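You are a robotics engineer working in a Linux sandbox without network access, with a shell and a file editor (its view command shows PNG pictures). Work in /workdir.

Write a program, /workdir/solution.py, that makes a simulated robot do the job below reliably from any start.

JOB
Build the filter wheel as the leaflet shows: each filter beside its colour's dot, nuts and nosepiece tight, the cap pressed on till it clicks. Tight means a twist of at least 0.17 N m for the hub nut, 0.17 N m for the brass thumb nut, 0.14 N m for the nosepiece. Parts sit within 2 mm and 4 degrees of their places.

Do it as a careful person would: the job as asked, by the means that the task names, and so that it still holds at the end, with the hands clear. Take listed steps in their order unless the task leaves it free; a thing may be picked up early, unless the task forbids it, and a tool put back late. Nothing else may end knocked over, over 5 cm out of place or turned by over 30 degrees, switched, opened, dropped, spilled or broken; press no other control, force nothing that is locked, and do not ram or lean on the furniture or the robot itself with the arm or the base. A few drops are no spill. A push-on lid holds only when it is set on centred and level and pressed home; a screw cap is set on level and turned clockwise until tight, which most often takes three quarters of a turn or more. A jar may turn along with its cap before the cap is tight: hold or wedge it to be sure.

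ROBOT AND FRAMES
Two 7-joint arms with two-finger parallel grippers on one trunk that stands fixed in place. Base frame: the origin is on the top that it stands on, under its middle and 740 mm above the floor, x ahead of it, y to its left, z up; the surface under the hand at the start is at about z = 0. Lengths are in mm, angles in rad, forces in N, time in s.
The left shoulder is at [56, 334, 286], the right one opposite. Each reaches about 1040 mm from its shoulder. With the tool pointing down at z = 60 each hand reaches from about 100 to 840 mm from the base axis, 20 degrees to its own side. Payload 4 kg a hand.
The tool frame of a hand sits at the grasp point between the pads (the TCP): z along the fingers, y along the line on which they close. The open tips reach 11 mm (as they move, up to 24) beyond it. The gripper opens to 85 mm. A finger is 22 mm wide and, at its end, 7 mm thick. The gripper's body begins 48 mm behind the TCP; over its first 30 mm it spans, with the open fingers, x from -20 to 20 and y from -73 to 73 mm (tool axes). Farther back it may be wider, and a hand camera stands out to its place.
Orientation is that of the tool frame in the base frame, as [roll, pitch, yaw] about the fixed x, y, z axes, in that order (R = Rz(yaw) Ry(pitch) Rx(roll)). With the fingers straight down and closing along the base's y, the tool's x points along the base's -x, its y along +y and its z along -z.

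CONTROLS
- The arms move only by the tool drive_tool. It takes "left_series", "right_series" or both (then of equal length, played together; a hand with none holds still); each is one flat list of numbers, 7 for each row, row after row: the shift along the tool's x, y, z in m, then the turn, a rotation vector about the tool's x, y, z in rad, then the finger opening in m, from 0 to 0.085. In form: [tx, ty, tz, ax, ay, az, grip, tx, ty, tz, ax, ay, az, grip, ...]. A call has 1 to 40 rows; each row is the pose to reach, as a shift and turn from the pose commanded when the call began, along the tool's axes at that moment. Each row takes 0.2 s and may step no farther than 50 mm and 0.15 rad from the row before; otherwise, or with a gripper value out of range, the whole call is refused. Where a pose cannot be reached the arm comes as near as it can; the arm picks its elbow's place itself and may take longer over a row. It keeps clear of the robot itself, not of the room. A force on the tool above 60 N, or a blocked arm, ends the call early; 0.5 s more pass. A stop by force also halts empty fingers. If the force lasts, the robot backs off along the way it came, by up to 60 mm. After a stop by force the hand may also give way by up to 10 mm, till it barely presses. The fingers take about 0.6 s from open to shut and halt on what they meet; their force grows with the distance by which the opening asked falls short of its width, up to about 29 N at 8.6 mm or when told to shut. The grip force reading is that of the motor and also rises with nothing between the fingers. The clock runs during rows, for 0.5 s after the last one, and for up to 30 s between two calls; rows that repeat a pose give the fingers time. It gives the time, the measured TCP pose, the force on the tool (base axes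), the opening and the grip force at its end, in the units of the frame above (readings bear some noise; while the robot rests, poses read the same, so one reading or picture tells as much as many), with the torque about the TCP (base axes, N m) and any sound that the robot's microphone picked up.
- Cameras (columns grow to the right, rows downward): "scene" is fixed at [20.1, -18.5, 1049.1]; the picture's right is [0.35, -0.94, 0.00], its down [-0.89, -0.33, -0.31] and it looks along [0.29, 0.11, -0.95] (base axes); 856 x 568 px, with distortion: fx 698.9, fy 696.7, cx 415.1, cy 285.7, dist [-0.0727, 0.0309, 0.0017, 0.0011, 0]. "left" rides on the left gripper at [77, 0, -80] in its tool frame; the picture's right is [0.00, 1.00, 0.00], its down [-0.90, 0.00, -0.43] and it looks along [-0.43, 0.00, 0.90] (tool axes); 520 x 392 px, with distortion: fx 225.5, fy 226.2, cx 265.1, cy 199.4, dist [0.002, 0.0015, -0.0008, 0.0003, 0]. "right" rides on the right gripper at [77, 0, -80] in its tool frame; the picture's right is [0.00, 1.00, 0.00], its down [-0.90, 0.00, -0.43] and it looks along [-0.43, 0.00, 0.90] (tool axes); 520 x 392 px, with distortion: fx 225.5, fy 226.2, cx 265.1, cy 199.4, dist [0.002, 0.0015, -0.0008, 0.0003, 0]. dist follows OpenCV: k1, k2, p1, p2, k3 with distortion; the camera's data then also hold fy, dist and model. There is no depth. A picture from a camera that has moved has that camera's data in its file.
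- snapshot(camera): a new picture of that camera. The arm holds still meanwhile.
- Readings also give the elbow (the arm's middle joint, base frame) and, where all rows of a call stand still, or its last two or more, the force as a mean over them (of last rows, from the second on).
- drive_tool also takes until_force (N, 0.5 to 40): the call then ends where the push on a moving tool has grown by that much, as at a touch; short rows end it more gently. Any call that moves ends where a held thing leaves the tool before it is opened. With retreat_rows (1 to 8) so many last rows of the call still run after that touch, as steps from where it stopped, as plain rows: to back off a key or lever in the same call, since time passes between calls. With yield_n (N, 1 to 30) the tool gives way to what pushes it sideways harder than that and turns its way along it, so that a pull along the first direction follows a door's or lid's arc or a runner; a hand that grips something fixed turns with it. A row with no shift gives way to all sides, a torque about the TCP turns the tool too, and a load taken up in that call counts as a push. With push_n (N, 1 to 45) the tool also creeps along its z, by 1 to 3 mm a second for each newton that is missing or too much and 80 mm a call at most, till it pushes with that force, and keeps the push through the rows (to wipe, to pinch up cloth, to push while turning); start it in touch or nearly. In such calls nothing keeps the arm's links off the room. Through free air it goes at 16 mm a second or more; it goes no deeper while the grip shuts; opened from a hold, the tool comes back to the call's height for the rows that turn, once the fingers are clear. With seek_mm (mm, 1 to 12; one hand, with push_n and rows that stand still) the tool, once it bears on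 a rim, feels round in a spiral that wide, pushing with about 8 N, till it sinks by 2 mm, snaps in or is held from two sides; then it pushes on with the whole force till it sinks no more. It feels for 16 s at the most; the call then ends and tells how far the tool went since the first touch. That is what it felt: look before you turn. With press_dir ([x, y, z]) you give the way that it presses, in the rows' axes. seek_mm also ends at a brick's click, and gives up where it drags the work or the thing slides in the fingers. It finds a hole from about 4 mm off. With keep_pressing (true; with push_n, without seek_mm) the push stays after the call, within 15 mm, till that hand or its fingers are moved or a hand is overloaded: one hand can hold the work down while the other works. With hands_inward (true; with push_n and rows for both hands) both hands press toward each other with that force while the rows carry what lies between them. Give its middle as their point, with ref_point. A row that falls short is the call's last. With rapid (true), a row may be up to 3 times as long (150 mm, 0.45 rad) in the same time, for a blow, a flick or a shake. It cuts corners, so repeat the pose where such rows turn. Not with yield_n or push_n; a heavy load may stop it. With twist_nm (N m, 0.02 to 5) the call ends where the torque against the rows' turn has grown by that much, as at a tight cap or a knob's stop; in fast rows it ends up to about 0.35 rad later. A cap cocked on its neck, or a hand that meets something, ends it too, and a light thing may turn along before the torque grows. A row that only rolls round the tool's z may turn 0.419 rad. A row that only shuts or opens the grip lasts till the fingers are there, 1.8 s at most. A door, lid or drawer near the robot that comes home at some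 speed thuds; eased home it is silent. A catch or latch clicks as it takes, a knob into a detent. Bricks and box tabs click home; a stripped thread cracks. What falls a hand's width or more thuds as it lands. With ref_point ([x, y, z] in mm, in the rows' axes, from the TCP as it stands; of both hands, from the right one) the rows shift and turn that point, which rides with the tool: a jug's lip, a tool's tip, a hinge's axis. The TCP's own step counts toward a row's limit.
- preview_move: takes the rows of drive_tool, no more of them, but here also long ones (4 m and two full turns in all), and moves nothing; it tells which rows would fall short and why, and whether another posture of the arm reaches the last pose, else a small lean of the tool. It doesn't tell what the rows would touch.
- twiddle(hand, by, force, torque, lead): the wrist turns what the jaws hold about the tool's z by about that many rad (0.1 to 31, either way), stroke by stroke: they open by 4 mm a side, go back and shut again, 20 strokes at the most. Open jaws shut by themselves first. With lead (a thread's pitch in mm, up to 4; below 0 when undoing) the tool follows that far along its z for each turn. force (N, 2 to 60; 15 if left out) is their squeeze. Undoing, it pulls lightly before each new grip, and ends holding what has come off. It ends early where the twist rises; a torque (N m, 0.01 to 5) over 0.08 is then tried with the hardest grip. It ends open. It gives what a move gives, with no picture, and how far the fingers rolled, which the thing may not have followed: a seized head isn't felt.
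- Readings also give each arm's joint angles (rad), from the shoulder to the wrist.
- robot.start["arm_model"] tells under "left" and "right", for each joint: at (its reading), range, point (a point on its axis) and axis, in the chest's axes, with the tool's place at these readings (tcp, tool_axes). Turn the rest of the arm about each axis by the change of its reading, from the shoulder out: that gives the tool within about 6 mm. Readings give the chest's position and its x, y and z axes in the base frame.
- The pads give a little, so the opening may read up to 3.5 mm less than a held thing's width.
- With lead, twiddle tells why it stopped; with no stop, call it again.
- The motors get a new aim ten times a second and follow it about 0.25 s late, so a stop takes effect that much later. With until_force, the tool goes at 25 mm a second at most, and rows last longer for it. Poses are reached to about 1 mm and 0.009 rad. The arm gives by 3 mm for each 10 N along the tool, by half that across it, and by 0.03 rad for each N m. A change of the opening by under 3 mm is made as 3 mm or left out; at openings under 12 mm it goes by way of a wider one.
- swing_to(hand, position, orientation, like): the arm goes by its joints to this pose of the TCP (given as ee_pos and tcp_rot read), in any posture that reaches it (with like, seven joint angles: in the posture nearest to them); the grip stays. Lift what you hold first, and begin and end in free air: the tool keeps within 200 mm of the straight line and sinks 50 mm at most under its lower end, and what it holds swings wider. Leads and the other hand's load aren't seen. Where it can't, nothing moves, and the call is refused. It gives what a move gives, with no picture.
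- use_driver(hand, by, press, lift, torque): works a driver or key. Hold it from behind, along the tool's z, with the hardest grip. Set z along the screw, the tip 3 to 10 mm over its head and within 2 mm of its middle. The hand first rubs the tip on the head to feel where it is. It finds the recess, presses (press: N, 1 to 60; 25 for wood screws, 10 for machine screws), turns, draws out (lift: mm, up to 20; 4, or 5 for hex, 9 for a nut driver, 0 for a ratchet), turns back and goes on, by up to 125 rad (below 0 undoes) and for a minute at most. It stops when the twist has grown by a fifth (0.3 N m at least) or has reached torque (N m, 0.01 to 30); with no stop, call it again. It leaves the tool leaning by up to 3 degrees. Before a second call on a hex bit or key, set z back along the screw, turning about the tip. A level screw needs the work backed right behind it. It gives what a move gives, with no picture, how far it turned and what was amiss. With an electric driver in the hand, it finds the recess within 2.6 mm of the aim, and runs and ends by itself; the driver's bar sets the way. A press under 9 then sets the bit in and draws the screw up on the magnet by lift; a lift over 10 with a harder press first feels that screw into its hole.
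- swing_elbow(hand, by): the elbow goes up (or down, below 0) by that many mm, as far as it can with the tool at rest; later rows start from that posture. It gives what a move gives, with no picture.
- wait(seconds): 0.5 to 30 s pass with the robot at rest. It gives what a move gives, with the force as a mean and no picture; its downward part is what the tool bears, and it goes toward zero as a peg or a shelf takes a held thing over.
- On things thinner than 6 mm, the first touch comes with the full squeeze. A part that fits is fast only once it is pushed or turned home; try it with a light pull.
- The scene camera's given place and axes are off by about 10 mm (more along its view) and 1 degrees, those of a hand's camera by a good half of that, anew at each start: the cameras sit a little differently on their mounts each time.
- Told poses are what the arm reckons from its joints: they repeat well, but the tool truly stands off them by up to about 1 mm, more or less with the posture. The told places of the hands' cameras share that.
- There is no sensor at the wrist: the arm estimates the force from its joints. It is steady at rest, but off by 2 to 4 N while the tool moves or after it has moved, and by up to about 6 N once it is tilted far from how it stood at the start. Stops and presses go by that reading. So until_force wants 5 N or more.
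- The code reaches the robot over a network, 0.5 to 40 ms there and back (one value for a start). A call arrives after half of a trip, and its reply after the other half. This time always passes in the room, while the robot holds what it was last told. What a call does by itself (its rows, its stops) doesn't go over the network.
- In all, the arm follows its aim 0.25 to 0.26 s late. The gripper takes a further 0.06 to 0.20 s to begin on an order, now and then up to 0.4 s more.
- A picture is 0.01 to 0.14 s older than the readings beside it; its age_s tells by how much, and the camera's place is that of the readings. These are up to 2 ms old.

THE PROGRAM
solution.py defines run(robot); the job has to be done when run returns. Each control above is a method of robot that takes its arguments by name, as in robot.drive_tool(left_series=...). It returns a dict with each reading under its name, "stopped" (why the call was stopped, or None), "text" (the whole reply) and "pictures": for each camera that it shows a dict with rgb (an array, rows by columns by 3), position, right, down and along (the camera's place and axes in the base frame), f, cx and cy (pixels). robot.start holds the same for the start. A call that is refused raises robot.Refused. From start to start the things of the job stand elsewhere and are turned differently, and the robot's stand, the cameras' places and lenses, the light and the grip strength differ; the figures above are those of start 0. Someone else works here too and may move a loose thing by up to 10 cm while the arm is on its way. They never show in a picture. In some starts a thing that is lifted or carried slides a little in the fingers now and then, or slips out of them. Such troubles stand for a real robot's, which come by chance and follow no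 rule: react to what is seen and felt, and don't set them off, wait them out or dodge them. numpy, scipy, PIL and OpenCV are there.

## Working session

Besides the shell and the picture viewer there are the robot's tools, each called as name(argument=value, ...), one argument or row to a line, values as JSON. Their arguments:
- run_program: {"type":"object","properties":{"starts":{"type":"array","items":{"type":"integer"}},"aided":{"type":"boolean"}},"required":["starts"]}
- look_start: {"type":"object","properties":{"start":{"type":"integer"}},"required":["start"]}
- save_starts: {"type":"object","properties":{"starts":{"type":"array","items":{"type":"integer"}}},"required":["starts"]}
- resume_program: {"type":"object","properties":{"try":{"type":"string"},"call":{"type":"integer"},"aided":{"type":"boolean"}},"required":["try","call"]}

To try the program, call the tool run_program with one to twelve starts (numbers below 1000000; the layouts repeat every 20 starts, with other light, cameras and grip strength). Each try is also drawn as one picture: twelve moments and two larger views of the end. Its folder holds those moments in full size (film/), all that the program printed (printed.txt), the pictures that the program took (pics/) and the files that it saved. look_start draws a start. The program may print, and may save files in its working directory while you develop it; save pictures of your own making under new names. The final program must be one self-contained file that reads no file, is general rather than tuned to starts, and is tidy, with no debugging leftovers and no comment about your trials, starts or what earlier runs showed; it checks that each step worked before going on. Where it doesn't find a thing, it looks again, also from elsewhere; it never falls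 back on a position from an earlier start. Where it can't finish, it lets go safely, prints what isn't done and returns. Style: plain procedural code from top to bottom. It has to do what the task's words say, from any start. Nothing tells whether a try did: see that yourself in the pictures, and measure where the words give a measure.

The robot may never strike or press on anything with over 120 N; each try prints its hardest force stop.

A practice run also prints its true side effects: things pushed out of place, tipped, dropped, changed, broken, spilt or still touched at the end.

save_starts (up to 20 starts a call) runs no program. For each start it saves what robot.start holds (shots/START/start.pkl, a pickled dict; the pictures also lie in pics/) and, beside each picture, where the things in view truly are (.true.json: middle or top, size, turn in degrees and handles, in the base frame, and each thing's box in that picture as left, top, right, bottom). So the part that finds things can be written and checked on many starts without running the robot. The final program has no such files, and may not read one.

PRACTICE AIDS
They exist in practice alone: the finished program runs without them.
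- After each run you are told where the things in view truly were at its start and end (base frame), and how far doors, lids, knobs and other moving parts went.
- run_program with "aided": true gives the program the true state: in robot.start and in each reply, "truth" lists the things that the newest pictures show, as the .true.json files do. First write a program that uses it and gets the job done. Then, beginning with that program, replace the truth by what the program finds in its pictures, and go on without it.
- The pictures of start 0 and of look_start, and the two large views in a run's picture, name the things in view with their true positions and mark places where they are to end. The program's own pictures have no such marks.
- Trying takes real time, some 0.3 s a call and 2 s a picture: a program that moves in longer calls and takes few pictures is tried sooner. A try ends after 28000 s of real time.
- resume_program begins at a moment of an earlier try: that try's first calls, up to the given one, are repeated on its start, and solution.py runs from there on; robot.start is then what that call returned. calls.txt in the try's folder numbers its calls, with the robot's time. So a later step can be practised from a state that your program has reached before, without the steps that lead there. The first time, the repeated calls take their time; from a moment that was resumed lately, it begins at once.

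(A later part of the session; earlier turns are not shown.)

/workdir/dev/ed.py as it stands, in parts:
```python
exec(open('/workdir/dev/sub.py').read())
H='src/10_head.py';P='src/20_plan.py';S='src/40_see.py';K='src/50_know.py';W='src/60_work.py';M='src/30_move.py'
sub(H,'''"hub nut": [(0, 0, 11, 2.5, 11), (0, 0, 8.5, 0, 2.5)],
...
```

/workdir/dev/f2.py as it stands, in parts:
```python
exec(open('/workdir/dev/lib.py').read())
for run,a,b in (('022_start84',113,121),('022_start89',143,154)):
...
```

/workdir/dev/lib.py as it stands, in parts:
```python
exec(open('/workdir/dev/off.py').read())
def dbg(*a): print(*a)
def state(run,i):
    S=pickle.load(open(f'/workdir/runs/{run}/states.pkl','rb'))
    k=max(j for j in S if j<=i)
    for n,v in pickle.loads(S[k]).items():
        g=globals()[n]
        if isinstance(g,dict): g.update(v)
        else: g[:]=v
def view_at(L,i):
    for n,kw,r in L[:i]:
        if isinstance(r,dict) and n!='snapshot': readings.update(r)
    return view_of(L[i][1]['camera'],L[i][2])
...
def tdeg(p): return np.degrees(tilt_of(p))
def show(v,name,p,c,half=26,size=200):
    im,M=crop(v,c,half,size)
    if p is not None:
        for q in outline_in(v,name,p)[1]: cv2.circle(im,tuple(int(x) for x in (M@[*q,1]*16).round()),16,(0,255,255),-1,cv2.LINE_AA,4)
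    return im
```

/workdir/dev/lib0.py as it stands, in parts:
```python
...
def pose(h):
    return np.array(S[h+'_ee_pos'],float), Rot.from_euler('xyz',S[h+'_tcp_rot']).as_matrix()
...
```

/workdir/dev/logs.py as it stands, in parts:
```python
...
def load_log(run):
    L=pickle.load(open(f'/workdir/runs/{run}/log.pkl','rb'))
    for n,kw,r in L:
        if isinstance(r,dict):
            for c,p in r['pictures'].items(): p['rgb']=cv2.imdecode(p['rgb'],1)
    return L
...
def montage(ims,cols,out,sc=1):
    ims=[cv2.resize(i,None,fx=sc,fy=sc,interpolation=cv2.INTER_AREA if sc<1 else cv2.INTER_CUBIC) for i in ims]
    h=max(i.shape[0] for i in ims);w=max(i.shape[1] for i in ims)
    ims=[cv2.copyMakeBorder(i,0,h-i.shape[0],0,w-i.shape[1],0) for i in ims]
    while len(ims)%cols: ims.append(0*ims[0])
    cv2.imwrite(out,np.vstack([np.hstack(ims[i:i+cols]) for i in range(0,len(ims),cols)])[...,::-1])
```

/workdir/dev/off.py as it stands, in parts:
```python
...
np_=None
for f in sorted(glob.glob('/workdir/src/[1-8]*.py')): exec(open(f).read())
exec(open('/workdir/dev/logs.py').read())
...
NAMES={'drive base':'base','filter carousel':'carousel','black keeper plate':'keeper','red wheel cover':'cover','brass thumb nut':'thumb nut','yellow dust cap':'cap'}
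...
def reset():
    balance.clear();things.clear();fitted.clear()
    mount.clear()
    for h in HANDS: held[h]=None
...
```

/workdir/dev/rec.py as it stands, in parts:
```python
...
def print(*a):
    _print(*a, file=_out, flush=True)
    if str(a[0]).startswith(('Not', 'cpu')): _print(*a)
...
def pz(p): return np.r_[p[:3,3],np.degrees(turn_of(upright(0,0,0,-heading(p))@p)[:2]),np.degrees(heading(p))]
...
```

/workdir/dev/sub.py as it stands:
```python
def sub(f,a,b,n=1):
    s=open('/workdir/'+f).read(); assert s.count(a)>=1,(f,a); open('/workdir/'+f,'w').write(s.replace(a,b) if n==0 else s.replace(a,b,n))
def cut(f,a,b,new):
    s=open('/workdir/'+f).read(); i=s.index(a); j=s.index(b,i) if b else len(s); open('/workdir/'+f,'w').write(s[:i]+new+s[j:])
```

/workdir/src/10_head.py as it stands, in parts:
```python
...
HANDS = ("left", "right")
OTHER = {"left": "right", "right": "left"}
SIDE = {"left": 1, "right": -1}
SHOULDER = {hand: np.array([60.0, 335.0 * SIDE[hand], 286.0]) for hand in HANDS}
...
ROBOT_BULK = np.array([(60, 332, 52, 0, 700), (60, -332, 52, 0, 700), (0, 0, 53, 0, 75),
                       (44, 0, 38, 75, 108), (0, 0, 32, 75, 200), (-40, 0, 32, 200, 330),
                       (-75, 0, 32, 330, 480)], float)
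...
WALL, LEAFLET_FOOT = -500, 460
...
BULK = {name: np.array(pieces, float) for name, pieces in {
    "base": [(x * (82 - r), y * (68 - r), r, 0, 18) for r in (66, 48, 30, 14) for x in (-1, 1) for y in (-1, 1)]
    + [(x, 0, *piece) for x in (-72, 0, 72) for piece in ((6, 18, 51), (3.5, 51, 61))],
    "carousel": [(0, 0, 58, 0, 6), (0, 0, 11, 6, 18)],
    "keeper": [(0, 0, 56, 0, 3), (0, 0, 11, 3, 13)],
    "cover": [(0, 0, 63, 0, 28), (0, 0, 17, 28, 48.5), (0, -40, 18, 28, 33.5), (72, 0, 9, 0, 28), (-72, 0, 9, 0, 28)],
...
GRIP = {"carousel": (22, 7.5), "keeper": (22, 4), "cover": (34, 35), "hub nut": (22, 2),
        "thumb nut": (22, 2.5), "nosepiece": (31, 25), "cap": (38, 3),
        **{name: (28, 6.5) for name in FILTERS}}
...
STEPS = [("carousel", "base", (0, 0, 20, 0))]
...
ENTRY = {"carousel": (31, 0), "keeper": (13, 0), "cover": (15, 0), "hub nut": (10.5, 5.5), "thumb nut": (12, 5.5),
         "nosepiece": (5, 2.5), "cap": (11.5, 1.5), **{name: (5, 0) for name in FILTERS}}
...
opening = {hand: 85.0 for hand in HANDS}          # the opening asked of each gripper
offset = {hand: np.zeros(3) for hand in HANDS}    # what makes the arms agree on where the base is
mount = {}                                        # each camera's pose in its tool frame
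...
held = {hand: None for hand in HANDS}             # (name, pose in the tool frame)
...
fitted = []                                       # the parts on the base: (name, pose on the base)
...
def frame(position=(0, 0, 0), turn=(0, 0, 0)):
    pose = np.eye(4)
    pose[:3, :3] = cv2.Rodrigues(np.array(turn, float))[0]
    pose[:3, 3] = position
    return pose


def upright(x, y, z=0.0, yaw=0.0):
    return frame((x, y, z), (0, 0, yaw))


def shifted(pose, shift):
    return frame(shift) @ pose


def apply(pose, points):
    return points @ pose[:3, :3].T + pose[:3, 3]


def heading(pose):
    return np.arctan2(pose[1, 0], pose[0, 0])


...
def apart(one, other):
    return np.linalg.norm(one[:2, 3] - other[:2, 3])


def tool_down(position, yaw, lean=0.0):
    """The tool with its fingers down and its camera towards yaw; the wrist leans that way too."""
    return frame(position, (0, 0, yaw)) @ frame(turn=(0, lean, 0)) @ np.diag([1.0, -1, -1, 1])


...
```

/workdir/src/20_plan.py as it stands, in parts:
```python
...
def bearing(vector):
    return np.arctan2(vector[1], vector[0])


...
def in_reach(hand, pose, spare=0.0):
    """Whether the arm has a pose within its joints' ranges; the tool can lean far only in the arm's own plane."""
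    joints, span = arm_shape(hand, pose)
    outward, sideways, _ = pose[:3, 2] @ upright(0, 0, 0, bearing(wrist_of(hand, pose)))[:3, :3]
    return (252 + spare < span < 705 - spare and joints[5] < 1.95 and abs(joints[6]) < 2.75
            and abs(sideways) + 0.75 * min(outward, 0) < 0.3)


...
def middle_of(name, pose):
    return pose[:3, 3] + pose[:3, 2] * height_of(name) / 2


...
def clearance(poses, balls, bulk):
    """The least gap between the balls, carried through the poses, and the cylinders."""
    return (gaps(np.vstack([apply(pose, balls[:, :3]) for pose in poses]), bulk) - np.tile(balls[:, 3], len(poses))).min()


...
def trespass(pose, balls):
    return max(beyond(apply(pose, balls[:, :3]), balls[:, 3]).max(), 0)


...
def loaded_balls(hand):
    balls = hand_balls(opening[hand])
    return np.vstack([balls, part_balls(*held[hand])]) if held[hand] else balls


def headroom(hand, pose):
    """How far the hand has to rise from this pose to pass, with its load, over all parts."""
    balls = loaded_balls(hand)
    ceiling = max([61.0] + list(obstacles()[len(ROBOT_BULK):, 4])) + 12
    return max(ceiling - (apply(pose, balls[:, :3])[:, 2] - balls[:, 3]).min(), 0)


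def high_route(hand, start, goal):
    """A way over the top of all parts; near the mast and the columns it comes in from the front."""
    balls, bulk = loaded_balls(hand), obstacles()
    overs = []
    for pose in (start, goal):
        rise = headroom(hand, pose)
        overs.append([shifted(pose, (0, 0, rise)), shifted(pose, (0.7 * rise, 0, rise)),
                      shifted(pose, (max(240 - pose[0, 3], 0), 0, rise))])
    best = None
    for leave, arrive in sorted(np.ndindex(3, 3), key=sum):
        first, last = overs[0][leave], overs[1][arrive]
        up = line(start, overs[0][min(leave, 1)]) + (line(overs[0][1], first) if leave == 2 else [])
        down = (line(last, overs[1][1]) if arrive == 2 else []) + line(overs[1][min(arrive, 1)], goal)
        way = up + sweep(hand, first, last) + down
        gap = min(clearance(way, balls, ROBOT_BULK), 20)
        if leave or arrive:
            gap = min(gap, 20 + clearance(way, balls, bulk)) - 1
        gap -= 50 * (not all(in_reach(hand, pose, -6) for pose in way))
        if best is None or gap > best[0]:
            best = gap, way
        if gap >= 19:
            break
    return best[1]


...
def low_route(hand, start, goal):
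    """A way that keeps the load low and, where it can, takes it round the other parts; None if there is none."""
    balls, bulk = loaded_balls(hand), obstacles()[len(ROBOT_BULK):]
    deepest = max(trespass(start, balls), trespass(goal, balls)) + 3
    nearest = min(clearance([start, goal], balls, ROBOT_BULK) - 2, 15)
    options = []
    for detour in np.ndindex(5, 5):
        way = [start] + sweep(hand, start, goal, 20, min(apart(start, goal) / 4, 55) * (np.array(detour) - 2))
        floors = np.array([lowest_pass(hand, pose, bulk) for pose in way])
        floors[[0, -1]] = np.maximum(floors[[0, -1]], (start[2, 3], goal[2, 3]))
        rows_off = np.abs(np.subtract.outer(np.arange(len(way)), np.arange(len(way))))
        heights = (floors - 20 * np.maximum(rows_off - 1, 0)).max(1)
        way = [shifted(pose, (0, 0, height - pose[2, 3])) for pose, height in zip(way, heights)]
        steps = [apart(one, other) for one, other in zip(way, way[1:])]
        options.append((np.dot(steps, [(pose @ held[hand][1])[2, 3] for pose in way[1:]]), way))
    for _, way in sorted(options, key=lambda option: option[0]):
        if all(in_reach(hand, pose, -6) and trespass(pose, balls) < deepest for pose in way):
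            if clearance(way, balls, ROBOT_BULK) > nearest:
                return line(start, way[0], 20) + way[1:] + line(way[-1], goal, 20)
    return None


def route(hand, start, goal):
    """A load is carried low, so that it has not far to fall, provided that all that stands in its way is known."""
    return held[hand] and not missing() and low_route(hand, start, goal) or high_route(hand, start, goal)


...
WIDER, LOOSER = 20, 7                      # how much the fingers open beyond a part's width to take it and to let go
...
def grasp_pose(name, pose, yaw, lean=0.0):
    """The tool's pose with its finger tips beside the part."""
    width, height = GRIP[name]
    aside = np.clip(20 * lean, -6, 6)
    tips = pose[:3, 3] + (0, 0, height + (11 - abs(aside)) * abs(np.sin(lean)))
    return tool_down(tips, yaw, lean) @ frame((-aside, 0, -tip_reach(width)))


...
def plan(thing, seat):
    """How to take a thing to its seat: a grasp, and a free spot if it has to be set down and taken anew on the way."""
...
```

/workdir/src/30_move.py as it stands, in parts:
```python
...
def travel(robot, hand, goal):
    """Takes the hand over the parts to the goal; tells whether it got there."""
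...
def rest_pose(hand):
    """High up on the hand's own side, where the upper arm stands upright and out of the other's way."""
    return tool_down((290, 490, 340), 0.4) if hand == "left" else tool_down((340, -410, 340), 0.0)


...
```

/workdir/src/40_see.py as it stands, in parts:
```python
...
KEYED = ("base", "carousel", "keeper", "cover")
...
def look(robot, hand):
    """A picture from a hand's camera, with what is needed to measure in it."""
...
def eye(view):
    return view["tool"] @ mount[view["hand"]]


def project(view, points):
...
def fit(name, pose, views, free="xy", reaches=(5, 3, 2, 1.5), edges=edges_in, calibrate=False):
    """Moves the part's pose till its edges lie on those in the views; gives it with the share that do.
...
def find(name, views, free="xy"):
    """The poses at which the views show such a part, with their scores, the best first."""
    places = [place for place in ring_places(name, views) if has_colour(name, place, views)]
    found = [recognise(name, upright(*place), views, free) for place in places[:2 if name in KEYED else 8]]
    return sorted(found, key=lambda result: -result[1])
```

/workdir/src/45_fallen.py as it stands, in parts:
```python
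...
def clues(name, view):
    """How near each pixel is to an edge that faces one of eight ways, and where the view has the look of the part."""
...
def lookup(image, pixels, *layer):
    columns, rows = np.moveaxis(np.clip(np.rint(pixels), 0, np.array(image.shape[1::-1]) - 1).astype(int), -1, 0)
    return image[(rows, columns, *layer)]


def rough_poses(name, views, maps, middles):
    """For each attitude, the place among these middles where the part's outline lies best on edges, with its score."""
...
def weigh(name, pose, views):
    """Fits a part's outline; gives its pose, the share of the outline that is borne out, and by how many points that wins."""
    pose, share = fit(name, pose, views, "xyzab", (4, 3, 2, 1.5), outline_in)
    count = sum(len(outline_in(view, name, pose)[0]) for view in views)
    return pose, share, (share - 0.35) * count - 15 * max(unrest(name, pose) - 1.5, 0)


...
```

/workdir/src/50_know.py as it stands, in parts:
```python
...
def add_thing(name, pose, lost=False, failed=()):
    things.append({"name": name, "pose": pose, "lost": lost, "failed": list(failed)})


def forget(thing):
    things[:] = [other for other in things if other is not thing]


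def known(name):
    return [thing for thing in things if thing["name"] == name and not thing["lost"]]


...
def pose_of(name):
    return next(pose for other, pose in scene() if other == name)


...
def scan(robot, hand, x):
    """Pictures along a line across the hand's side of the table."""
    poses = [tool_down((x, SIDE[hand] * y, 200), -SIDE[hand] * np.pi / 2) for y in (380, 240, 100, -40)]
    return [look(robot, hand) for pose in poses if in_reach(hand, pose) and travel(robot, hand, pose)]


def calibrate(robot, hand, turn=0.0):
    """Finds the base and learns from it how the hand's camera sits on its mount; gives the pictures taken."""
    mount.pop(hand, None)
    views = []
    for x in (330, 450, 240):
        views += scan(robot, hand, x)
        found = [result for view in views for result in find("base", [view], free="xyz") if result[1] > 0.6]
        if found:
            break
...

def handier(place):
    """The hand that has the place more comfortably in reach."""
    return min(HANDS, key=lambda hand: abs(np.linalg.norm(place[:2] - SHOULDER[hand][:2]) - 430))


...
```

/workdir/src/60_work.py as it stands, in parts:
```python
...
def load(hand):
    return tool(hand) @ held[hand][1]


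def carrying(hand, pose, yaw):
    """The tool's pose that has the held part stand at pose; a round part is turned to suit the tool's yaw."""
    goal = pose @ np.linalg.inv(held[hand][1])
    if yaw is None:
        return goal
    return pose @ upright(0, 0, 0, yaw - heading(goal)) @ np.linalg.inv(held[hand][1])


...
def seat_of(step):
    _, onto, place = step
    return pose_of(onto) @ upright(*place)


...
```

View /workdir/v/a.png

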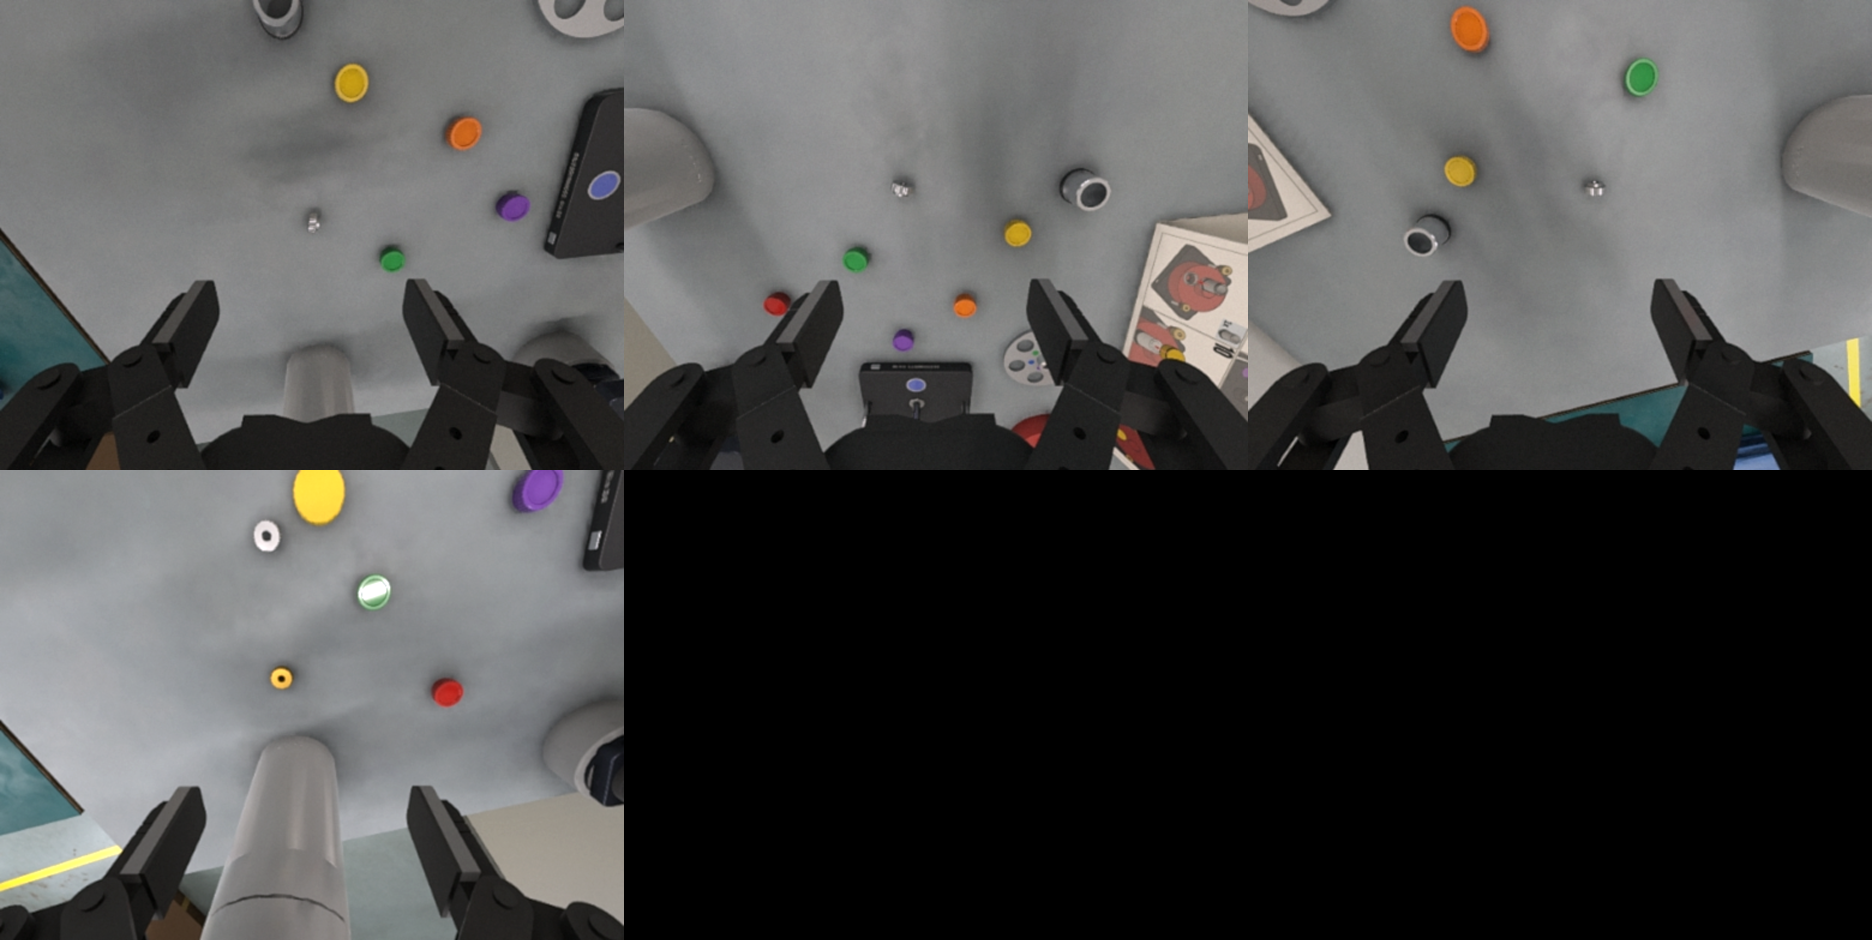

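```bash
cd /workdir && cat > /tmp/a.py <<'E'
exec(open('/workdir/dev/lib.py').read())
run='022_start86';L=load_log(run)
state(run,191)
V=[view_at(L,i) for i in range(191,200) if L[i][0]=='snapshot']
print([(t['name'],t['pose'][:2,3].round()) for t in things])
name='hub nut';c=np.array([290,280,11.])
maps=[clues(name,v) for v in V]
print([lookup(m[1],project(v,c)) for m,v in zip(maps,V)])
place=np.array([288.,276,0])
block = np.mgrid[-15:15:3, -15:15:3, 5:105:3].reshape(3, -1).T + (*place[:2], 0)
R=sorted(rough_poses(name,V,maps,block),key=lambda r:-r[1])
for p,s in R[:14]:
    q,sh,e=weigh(name,p,V);print(middle_of(name,p),round(tdeg(p)),round(s,2),'->',middle_of(name,q),round(tdeg(q)),round(sh,2),round(e))
ims=[show(v,name,None,c,26,300) for v in V]+[np.repeat((m[1]*255).astype(np.uint8)[...,None],3,2) for m in maps]
montage(ims,3,'/workdir/v/a.png')
E
python3 /tmp/a.py; grep -n -A3 -B3 "REFUSED" runs/022_start86/debug.txt | head -40 | cut -c1-250
```

```text
[('base', array([258., -46.])), ('cover', array([ 463., -192.])), ('carousel', array([450.,  11.])), ('keeper', array([ 288., -205.])), ('cap', array([ 486., -327.])), ('nosepiece', array([467., 263.])), ('red filter', array([112., 153.])), ('orange filter', array([343., 124.])), ('yellow filter', array([406., 218.])), ('green filter', array([224., 204.])), ('purple filter', array([257.,  74.])), ('thumb nut', array([ 423., -368.])), ('thumb nut', array([ 318., -306.])), ('blue filter', array([ 171., -185.]))]
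[np.True_, np.True_, np.True_]
[288. 282.   8.] 150 0.41 -> [288.76 281.     8.14] 137 0.38 -132
[288. 282.  11.] 150 0.39 -> [289.6  283.62  10.08] 135 0.4 -122
[291. 279.  11.] 150 0.39 -> [291.95 281.93  12.79] 141 0.39 -114
[288. 279.  14.] 120 0.39 -> [286.41 278.79  16.59] 104 0.35 -46
[288. 282.  11.] 120 0.38 -> [287.03 280.38   7.37] 113 0.44 -32
[291. 285.  11.] 120 0.38 -> [292.87 283.42  14.66] 113 0.37 -50
[291. 285.  14.] 120 0.38 -> [291.53 284.    17.35] 115 0.33 -69
[288. 282.  14.] 120 0.38 -> [286.88 283.76  16.15] 106 0.29 -56
[291. 279.  11.] 150 0.38 -> [290.   281.12   7.31] 148 0.34 -99
[288. 282.   8.] 150 0.38 -> [288.94 282.4    3.49] 153 0.33 -84
[288. 282.  11.] 150 0.38 -> [288.26 282.84   8.5 ] 148 0.32 -109
[288. 282.  14.] 120 0.37 -> [286.34 284.4   15.55] 106 0.33 -35
[291. 279.  11.] 92 0.37 -> [292.49 278.86  11.14] 91 0.51 36
[288. 282.   8.] 180 0.37 -> [290.32 281.85   8.7 ] 154 0.39 -62
145-[415] state kept
146-[416] TRUE thumb nut [([174.0, 306.0, 6.0], 0), ([318.0, -307.0, 6.0], 0)]
147-   #417 drive_tool t=1022.1 right hand out of reach, approached as far as the arm can: row 35 (row 35: the arm would meet the other arm; short by 6.0 mm and 0.0 rad)
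148:   REFUSED swing_to it found no way there; nothing moved
149-   #419 drive_tool t=1022.8 right hand out of reach, approached as far as the arm can: row 1 (row 1: the arm would meet the other arm; short by 6.0 mm and 0.0 rad)
150:   REFUSED swing_to it found no way there; nothing moved
151-   #422 drive_tool t=1027.3 right hand out of reach, approached as far as the arm can: row 1 (row 1: the arm would meet the other arm; short by 20.0 mm and 0.0 rad)
152-   #424 drive_tool t=1029.3 right hand out of reach, approached as far as the arm can: row 1 (row 1: the arm would meet the other arm; short by 21.0 mm and 0.0 rad)
153:   REFUSED swing_to it found no way there; nothing moved
154-[430] SEARCHED thumb nut False False
155-[430] state kept
156-[430] state kept
--
184-   #511 drive_tool t=1233.7 left hand out of reach, approached as far as the arm can: row 1 (row 1: the arm would meet the other arm; short by 26.0 mm and 0.0 rad)
185-[512]   candidate nosepiece [ 179.55 -289.34   20.47] 4.54 0.73 99.07
186-   #520 drive_tool t=1254.7 left hand out of reach, approached as far as the arm can: row 15 (row 15: the arm would meet the robot's body; short by 20.0 mm and 0.0 rad)
187:   REFUSED swing_to it found no way there; nothing moved
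188-   #522 drive_tool t=1255.5 left hand out of reach, approached as far as the arm can: row 1 (row 1: the arm would meet the robot's body; short by 20.0 mm and 0.0 rad)
189:   REFUSED swing_to it found no way there; nothing moved
190-[523]   examined nosepiece [ 179.33 -289.96   19.83] 2.95 64.86
191-[523]   candidate nosepiece [ 196.7  -283.5    18.42] 120.89 0.24 -116.89
192-[523]   candidate nosepiece [ 189.07 -304.55   19.18] 132.42 0.35 -128.59
```

View /workdir/v/a.png

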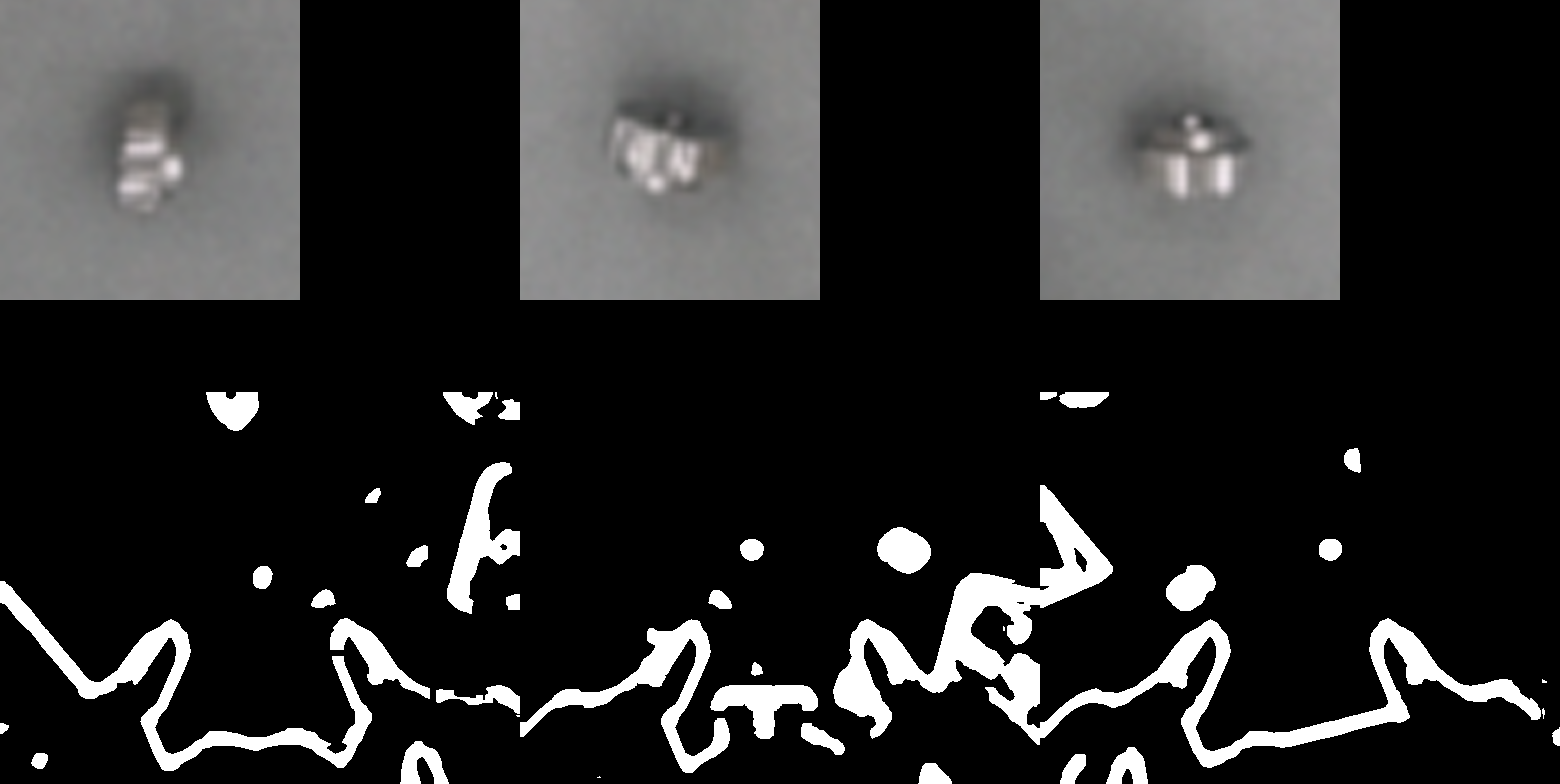

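```bash
cd /workdir && cat > /tmp/a.py <<'E'
import json,glob,numpy as np
for s in range(20):
    T={}
    for f in glob.glob(f'shots/{s}/pics/*.true.json'):
        d=json.load(open(f));d=d if isinstance(d,list) else d.get('things',d)
        for t in d: T[(t['name'],tuple(t['centre']))]=t
    lf=[t for t in T.values() if 'leaflet' in t['name']][0]
    far=sorted([(t['centre'][0],t['centre'][1],t['name']) for t in T.values() if t is not lf and t['centre'][0]>470])
    print(s,lf['centre'],lf['size'],lf['yaw'],lf.get('tilt'),far)
print(lf)
E
python3 /tmp/a.py | cut -c1-330
```

```text
0 [652.0, 76.0, 133.0] [420.0, 193.0, 265.0] -88.0 0 []
1 [650.0, -37.0, 133.0] [420.0, 193.0, 265.0] -88.0 0 []
2 [609.0, 0.0, 133.0] [420.0, 193.0, 265.0] -90.0 0 [(502.0, -352.0, 'yellow dust cap')]
3 [609.0, 50.0, 133.0] [420.0, 193.0, 265.0] -90.0 0 []
4 [659.0, 0.0, 133.0] [420.0, 193.0, 265.0] -90.0 0 [(502.0, 328.0, 'filter carousel'), (641.0, -319.0, 'yellow dust cap')]
5 [655.0, -112.0, 133.0] [420.0, 193.0, 265.0] -90.0 0 [(480.0, 171.0, 'nosepiece'), (549.0, -396.0, 'yellow dust cap')]
6 [659.0, 0.0, 133.0] [420.0, 193.0, 265.0] -90.0 0 [(487.0, -328.0, 'yellow dust cap')]
7 [659.0, 0.0, 133.0] [420.0, 193.0, 265.0] -90.0 0 [(480.0, -239.0, 'red wheel cover'), (537.0, 377.0, 'nosepiece')]
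8 [609.0, 50.0, 133.0] [420.0, 193.0, 265.0] -90.0 0 []
9 [559.0, 0.0, 133.0] [420.0, 193.0, 265.0] -90.0 0 []
10 [659.0, 0.0, 133.0] [420.0, 193.0, 265.0] -90.0 0 [(481.0, -330.0, 'yellow dust cap')]
11 [659.0, 100.0, 133.0] [420.0, 193.0, 265.0] -90.0 0 [(471.0, 44.0, 'red wheel cover'), (486.0, 529.0, 'filter carousel'), (520.0, 301.0, 'purple filter'), (570.0, 388.0, 'nosepiece')]
12 [655.0, -18.0, 133.0] [420.0, 193.0, 265.0] -90.0 0 []
13 [600.0, 34.0, 133.0] [420.0, 193.0, 265.0] -89.0 0 [(510.0, 429.0, 'nosepiece')]
14 [654.0, 15.0, 133.0] [420.0, 193.0, 265.0] -89.0 0 [(475.0, -370.0, 'yellow dust cap'), (567.0, 337.0, 'nosepiece')]
15 [603.0, 58.0, 133.0] [420.0, 193.0, 265.0] -89.0 0 []
16 [649.0, 67.0, 133.0] [420.0, 193.0, 265.0] -89.0 0 [(498.0, 315.0, 'nosepiece')]
17 [609.0, -50.0, 133.0] [420.0, 193.0, 265.0] -90.0 0 [(492.0, -393.0, 'yellow dust cap'), (497.0, 290.0, 'nosepiece')]
18 [609.0, 0.0, 133.0] [420.0, 193.0, 265.0] -90.0 0 []
19 [659.0, 50.0, 133.0] [420.0, 193.0, 265.0] -90.0 0 [(471.0, 246.0, 'filter carousel'), (477.0, 355.0, 'yellow filter'), (488.0, -341.0, 'yellow dust cap')]
{'name': 'filter wheel leaflet', 'centre': [659.0, 50.0, 133.0], 'size': [420.0, 193.0, 265.0], 'yaw': -90.0, 'tilt': 0, 'foot_top_z': [0.0, 265.0], 'box': [4, 212, 299, 401]}
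```

```bash
cd /workdir && cp -r src src_022 && cat dev/sub.py && cat > /tmp/e.py <<'E'
exec(open('/workdir/dev/sub.py').read())
sub('src/20_plan.py','''    """A way over the top of all parts; near the mast and the columns it comes in from the front."""''','''    """A way over the top of all parts; it comes from the open middle of the table to the mast and the leaflet."""''')
sub('src/20_plan.py','''                      shifted(pose, (max(240 - pose[0, 3], 0), 0, rise))])''','''                      shifted(pose, (np.clip(pose[0, 3], 240, LEAFLET_FOOT - 70) - pose[0, 3], 0, rise))])''')
sub('src/20_plan.py','''        gap -= 50 * (not all(in_reach(hand, pose, -6) for pose in way))
''','''        gap -= 50 * (not all(in_reach(hand, pose, -6) for pose in way)) + sum(trespass(pose, balls) for pose in way) / 20
''')
sub('src/20_plan.py','''    deepest = max(trespass(start, balls), trespass(goal, balls)) + 3
    nearest =''','''    depths = [(end, trespass(end, balls)) for end in (start, goal)]
    nearest =''')
sub('src/20_plan.py','''        if all(in_reach(hand, pose, -6) and trespass(pose, balls) < deepest for pose in way):
            if clearance(way, balls, ROBOT_BULK) > nearest:
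                return''','''        allowed = [max(max(depth - 0.5 * apart(end, pose), 0) for end, depth in depths) + 3 for pose in way]
        if all(in_reach(hand, pose, -6) and trespass(pose, balls) < depth for pose, depth in zip(way, allowed)):
            if clearance(way, balls, ROBOT_BULK) > nearest:
                return''')
E
python3 /tmp/e.py
cat > dev/r1.py <<'E'
# routes against the true leaflet on the 20 layouts
import sys,glob,json
SRC=sys.argv[1]
exec(open('/workdir/dev/off.py').read().replace('/workdir/src/','/workdir/%s/'%SRC))
def dbg(*a): pass
def layout(s):
    T={}
    for f in glob.glob(f'/workdir/shots/{s}/pics/*.true.json'):
        d=json.load(open(f));d=d if isinstance(d,list) else d.get('things',d)
        for t in d: T[(t['name'],tuple(t['centre']))]=t
    reset()
    for t in T.values():
        n=NAMES.get(t['name'],t['name'])
        if n in BULK: add_thing(n,upright(*t['centre'][:2],0,np.radians(t['yaw'])))
    return [t for t in T.values() if 'leaflet' in t['name']][0]
def board(lf):
    x,y,_=lf['centre'];s=np.linspace(0,1,30)[:,None];w=np.linspace(-210,210,45)[None]
    return np.stack([x-96+193*s+0*w,y+w+0*s,265*s+0*w],-1).reshape(-1,3)
from scipy.spatial import cKDTree
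def one(s):
    lf=layout(s);K=cKDTree(board(lf));out=[];lows=0;tot=0
    def gap(way,balls): return min((K.query(apply(p,balls[:,:3]))[0]-balls[:,3]).min() for p in way)
    if not known('base'): return s,'no base'
    at={h:rest_pose(h) for h in HANDS}
    for step in STEPS:
        name=step[0]
        for _ in range(2):
            if not known(name): break
            (cost,hand,lean,take,give),spot,thing=min([(*plan(t,seat_of(step)),t) for t in known(name)],key=lambda c:c[0][0])
            if not np.isfinite(cost): out.append((name,'NOPLAN'));break
            at[OTHER[hand]]=rest_pose(OTHER[hand]);opening[hand]=GRIP[name][0]+WIDER
            g=grasp_pose(name,thing['pose'],take,lean);up=shifted(g,(0,0,max(headroom(hand,g),40)))
            g1=gap(route(hand,at[hand],up),loaded_balls(hand));g0=gap([g],loaded_balls(hand))
            held[hand]=(name,np.linalg.inv(g)@thing['pose']);opening[hand]=0;forget(thing)
            dest=seat_of(step) if spot is None else spot
            goal=shifted(carrying(hand,dest,None if name in KEYED and spot is None else give),(0,0,ENTRY[name][0]+4 if spot is None else 14))
            st=shifted(g,(0,0,15));w=low_route(hand,st,goal);lows+=w is not None;tot+=1
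            g2=gap(w or high_route(hand,st,goal),loaded_balls(hand))
            if min(g1,g2,g0)<25 or w is None: out.append((name,hand[0],round(g0),round(g1),round(g2),'low' if w else 'high'))
            held[hand]=None;at[hand]=shifted(goal,(0,0,50))
            if spot is None: break
            add_thing(name,spot)
        fitted.append((name,np.linalg.inv(pose_of('base'))@seat_of(step)))
    return s,lows,tot,out
from multiprocessing import Pool
with Pool(os.cpu_count() if (os:=__import__('os')) else 1) as P:
    for r in P.map(one,range(20)): print(*r)
E
nproc; time python3 dev/r1.py src_022; echo; python3 dev/r1.py src
```

```text
def sub(f,a,b,n=1):
    s=open('/workdir/'+f).read(); assert s.count(a)>=1,(f,a); open('/workdir/'+f,'w').write(s.replace(a,b) if n==0 else s.replace(a,b,n))
def cut(f,a,b,new):
    s=open('/workdir/'+f).read(); i=s.index(a); j=s.index(b,i) if b else len(s); open('/workdir/'+f,'w').write(s[:i]+new+s[j:])
2
0 14 14 []
1 14 14 []
2 14 15 [('cap', 'r', 92, 117, 45, 'high')]
3 16 16 []
4 13 14 [('cap', 'r', 67, 67, 40, 'high')]
5 14 15 [('cap', 'r', 30, 68, 60, 'high')]
6 15 15 []
7 13 14 [('nosepiece', 'l', 129, 141, 71, 'high')]
8 17 17 []
9 15 15 [('carousel', 'l', 72, 102, 12, 'low'), ('cover', 'r', 75, 99, 10, 'low')]
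10 16 16 []
11 13 14 [('purple filter', 'l', 16, 53, 35, 'low'), ('nosepiece', 'l', 31, 40, 55, 'high')]
12 16 16 []
13 15 15 []
14 12 13 [('nosepiece', 'l', 71, 81, 38, 'high')]
15 18 18 []
16 15 15 []
17 17 17 []
18 13 13 []
19 14 14 []

0 14 14 []
1 14 14 []
2 14 15 [('cap', 'r', 92, 117, 45, 'high')]
3 16 16 []
4 12 14 [('carousel', 'l', 80, 115, 78, 'high'), ('cap', 'r', 67, 67, 69, 'high')]
5 14 15 [('cap', 'r', 30, 68, 47, 'high')]
6 15 15 []
7 13 14 [('nosepiece', 'l', 129, 141, 139, 'high')]
8 17 17 []
9 15 15 [('carousel', 'l', 72, 102, 12, 'low'), ('cover', 'r', 75, 99, 10, 'low')]
10 16 16 []
11 13 14 [('purple filter', 'l', 16, 53, 35, 'low'), ('nosepiece', 'l', 31, 51, 47, 'high')]
12 16 16 []
13 15 15 []
14 12 13 [('nosepiece', 'l', 71, 81, 81, 'high')]
15 18 18 []
16 15 15 []
17 17 17 []
18 13 13 []
19 13 14 [('cap', 'r', 127, 171, 124, 'high')]
real	0m36.034s
user	1m9.952s
sys	0m0.177s
```

```bash
cd /workdir && cat > /tmp/e.py <<'E'
exec(open('/workdir/dev/sub.py').read())
cut('src/50_know.py','def calibrate(robot','def handier(place)','''def base_sightings(views):
    """The pose of the base in each view that shows it, with that view."""
    return [(pose, view) for view in views for pose, share in find("base", [view], free="xyz")[:1] if share > 0.6]


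def agree_on_base(hand, sightings):
    """Shifts the camera on its mount so that the sightings fall together on the table; gives the base's pose."""
    first = sightings[0][0]
    slopes = np.vstack([np.c_[np.eye(3)[:, :2], -view["tool"][:3, :3]] for _, view in sightings])
    misses = np.concatenate([pose[:3, 3] - (*first[:2, 3], 0) for pose, _ in sightings])
    change = np.linalg.solve(slopes.T @ slopes + 0.05 * np.eye(5), slopes.T @ misses)
    mount[hand] = shifted(mount[hand], change[2:])
    return upright(*(first[:2, 3] + change[:2]), 0, heading(first))


def calibrate(robot, hand, turn=0.0):
    """Finds the base and learns from it how the hand's camera sits on its mount; gives the pictures taken, or None."""
    mount.pop(hand, None)
    views, close = [], []
    for x in (330, 450, 240):
        views += scan(robot, hand, x)
        sightings = base_sightings(views)
        if sightings:
            break
    else:
        return None
    place = np.median([pose[:2, 3] for pose, _ in sightings], 0)
    out = place - SHOULDER[hand][:2]
    for roll, back, z in ((-1.5, 10, 105), (0, 50, 105), (0, 0, 190), (1.5, 10, 105)):
        goal = tool_down((*place, z), bearing(out) + SIDE[hand] * (roll + turn)) @ frame((-back, 0, 0))
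        if travel(robot, hand, goal if in_reach(hand, goal) else shifted(goal, (*(60 * out / np.linalg.norm(out)), 0))):
            close.append(look(robot, hand))
    base = agree_on_base(hand, base_sightings(close) + sightings)
    base, share = fit("base", base, close, "xy", (10, 6, 4, 2, 1.5), calibrate=True)
    base, overall = fit("base", base, close + views, "xy", (4, 3, 2, 2), calibrate=True)
    dbg("calibrated", hand, pz(base), share, overall, mount[hand][:3, 3])
    if min(share, overall) < 0.75 or len(close) < 3:
        return None
    if known("base"):
        offset[hand] = pose_of("base")[:3, 3] - base[:3, 3]
        return [{**view, "tool": shifted(view["tool"], offset[hand])} for view in views]
    add_thing("base", base)
    return views


''')
E
python3 /tmp/e.py
cat > dev/c1.py <<'E'
exec(open('/workdir/dev/lib.py').read())
def dbg(*a): pass
def one(d):
    run=os.path.basename(d);L=load_log(run);out=[];a=0;reset()
    for l in open(d+'/debug.txt'):
        m=re.match(r'\[(\d+)\] calibrated (\w+) \[(.*?)\] (\S+) (\S+) \[(.*)\]',l)
        if not m: continue
        b,hand=int(m.group(1)),m.group(2);mount.pop(hand,None)
        V=[view_at(L,i) for i in range(a,b+1) if L[i][0]=='snapshot' and L[i][1]['camera']==hand];a=b
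        far=[v for v in V if abs(v['tool'][2,3]-200)<3];close=[v for v in V if abs(v['tool'][2,3]-200)>=3]
        t=time.process_time();S=base_sightings(close)+base_sightings(far);b0=agree_on_base(hand,S);m0=mount[hand][:3,3].copy()
        base,share=fit('base',b0,close,'xy',(10,6,4,2,1.5),calibrate=True);base,ov=fit('base',base,close+far,'xy',(4,3,2,2),calibrate=True)
        old=np.array(m.group(3).split(),float);om=np.array(m.group(6).split(),float)
        out.append('%s %s n%d init %s %s final-old %s %s %.2f %.2f (%s %s) %.0fs'%(run[4:],hand[0],len(S),(b0[:2,3]-base[:2,3]).round(1),(m0-mount[hand][:3,3]).round(1),(base[:2,3]-old[:2]).round(1),(mount[hand][:3,3]-om).round(1),share,ov,m.group(4),m.group(5),time.process_time()-t))
    return '\n'.join(out)
from multiprocessing import Pool
with Pool(2) as P: print('\n'.join(P.map(one,[d for p in sys.argv[1:] for d in sorted(glob.glob('/workdir/runs/%s*'%p))])))
E
time python3 dev/c1.py 019 022
```

```text
start64 l n5 init [0.1 0.1] [ 0.9 -0.3  0.7] final-old [-0. -0.] [0. 0. 0.] 0.99 0.98 (0.99 0.98) 3s
start64 r n7 init [-0.7 -0.3] [0.5 4.6 0.9] final-old [0. 0.] [-0. -0. -0.] 0.97 0.97 (0.97 0.97) 4s
start65 l n5 init [-0.2 -0.1] [ 0.4 -1.9  0.6] final-old [ 0. -0.] [-0. -0.  0.] 0.97 0.98 (0.97 0.98) 4s
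start65 r n6 init [0.1 0. ] [-1.1 -0.4 -0.8] final-old [-0. -0.] [ 0. -0.  0.] 0.99 0.99 (0.99 0.99) 3s
start66 l n4 init [-0.2 -0.1] [-1.7  1.9 -1.3] final-old [-0.  0.] [-0. -0. -0.] 0.93 0.95 (0.93 0.95) 5s
start66 r n6 init [ 0.3 -0. ] [ 2.  -1.6  0.4] final-old [-0. -0.] [-0.  0. -0.] 0.95 0.96 (0.95 0.96) 4s
start67 l n6 init [0.2 0. ] [-0.9 -0.6 -0.3] final-old [ 0. -0.] [ 0. -0. -0.] 0.99 0.99 (0.99 0.99) 3s
start67 r n6 init [0. 0.] [ 0.8 -1.   0.5] final-old [ 0. -0.] [-0. -0. -0.] 0.98 0.98 (0.98 0.98) 3s
start68 l n7 init [-0.1  0.1] [0.6 0.1 0.6] final-old [-0.  0.] [0. 0. 0.] 0.94 0.96 (0.94 0.96) 4s
start68 r n4 init [-0.1  0.1] [-0.1  0.8 -0.1] final-old [-0.  0.] [-0.  0. -0.] 0.93 0.95 (0.93 0.95) 3s
start69 l n6 init [ 0.2 -0.2] [-2.3  0.5 -0.8] final-old [-0.  0.] [-0.  0.  0.] 0.99 0.99 (0.99 0.99) 4s
start69 r n6 init [0.  0.1] [-1.1 -0.4 -0.6] final-old [-0. -0.] [ 0. -0.  0.] 0.99 0.99 (0.99 0.99) 4s
start70 l n7 init [-5.4 -6.3] [-2.8  5.9 -3.6] final-old [-2.5 40.9] [ 16.8 -37.5   0.4] 0.32 0.22 (0.97 0.98) 5s
start70 r n6 init [-0.   0.1] [-1.5  0.3 -1. ] final-old [-0. -0.] [0. 0. 0.] 0.95 0.97 (0.95 0.97) 4s
start71 l n7 init [0.3 0.3] [2.3 1.1 1.2] final-old [0. 0.] [ 0. -0. -0.] 0.95 0.96 (0.95 0.96) 5s
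start71 r n5 init [-0.2  0.3] [1.  1.8 0.4] final-old [-0. -0.] [-0. -0.  0.] 0.97 0.97 (0.97 0.97) 3s
start72 l n6 init [0.  0.2] [1.5 0.2 0.8] final-old [-0. -0.] [-0.  0. -0.] 0.99 0.97 (0.99 0.97) 5s
start72 r n5 init [ 0.4 -0.3] [ 2.2 -1.3  0.6] final-old [-0.  0.] [0. 0. 0.] 0.97 0.97 (0.97 0.97) 3s
start73 l n6 init [-0.2 -0.3] [-1.3 -0.1 -0.4] final-old [-0.  0.] [-0. -0. -0.] 0.99 0.98 (0.99 0.98) 4s
start73 r n5 init [-0.1  0. ] [-0.5  0.8 -0.1] final-old [-0. -0.] [-0.  0.  0.] 0.98 0.98 (0.98 0.98) 3s
start74 l n6 init [-2.   8.4] [ 6.   3.7 -4.6] final-old [26.7 23.4] [32.6 -9.6 -0.8] 0.33 0.22 (0.97 0.97) 7s
start74 r n7 init [-0.1 -0.2] [1.4 1.1 0.9] final-old [0. 0.] [-0. -0.  0.] 0.97 0.97 (0.97 0.97) 4s
start75 l n5 init [ 0.  -0.3] [0.1 0.7 0. ] final-old [0. 0.] [-0. -0.  0.] 0.91 0.94 (0.91 0.94) 4s
start75 r n5 init [0.1 0.1] [-1.  -1.9 -0. ] final-old [-0.  0.] [ 0. -0.  0.] 0.94 0.95 (0.94 0.95) 3s
start84 l n6 init [-12.5  -6.7] [ 4.   6.1 -2.3] final-old [ 2.  48.1] [ 19.2 -43.8  -0.3] 0.38 0.29 (0.98 0.98) 4s
start84 r n7 init [ 0. -0.] [ 0.  -0.1  0. ] final-old [0. 0.] [-0. -0.  0.] 0.99 0.99 (0.99 0.99) 4s
start85 l n5 init [ 0.3 -0.1] [0.2 1.2 0. ] final-old [-17.6  -6.9] [ 0.5 17.7  0.1] 0.98 0.99 (0.61 0.49) 3s
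start85 r n5 init [-0.  -0.1] [ 1.5 -0.5  0.4] final-old [-0.  0.] [ 0.  0. -0.] 0.98 0.99 (0.98 0.99) 3s
start86 l n5 init [ 0.1 -0.5] [-2.   2.2 -1.3] final-old [ 0. -0.] [-0.  0. -0.] 0.95 0.96 (0.95 0.96) 4s
start86 r n6 init [-0.2  0. ] [-1.2  1.  -0.4] final-old [-0. -0.] [ 0.  0. -0.] 0.96 0.97 (0.96 0.97) 3s
start87 l n6 init [0.3 0.1] [0.7 1.5 0.9] final-old [-0. -0.] [ 0. -0.  0.] 0.97 0.98 (0.97 0.98) 4s
start87 r n6 init [-0.2 -0. ] [-0.5  1.3 -0.2] final-old [ 0. -0.] [-0.  0.  0.] 0.98 0.98 (0.98 0.98) 3s
start88 l n6 init [0.3 0.4] [ 1.1 -1.5  0.5] final-old [-0. -0.] [ 0. -0.  0.] 0.96 0.97 (0.96 0.97) 3s
start88 r n4 init [0.1 0.3] [-0.9  0.  -0.6] final-old [ 0. -0.] [-0.  0.  0.] 0.95 0.96 (0.95 0.96) 2s
start89 l n6 init [0.4 0.3] [1.9 1.7 0.7] final-old [-0.  0.] [ 0. -0.  0.] 0.99 0.99 (0.99 0.99) 4s
start89 r n6 init [0.  0.1] [-0.3 -0.4 -0.2] final-old [0. 0.] [-0.  0. -0.] 0.99 0.99 (0.99 0.99) 3s
real	1m13.108s
user	2m19.819s
sys	0m4.137s
```

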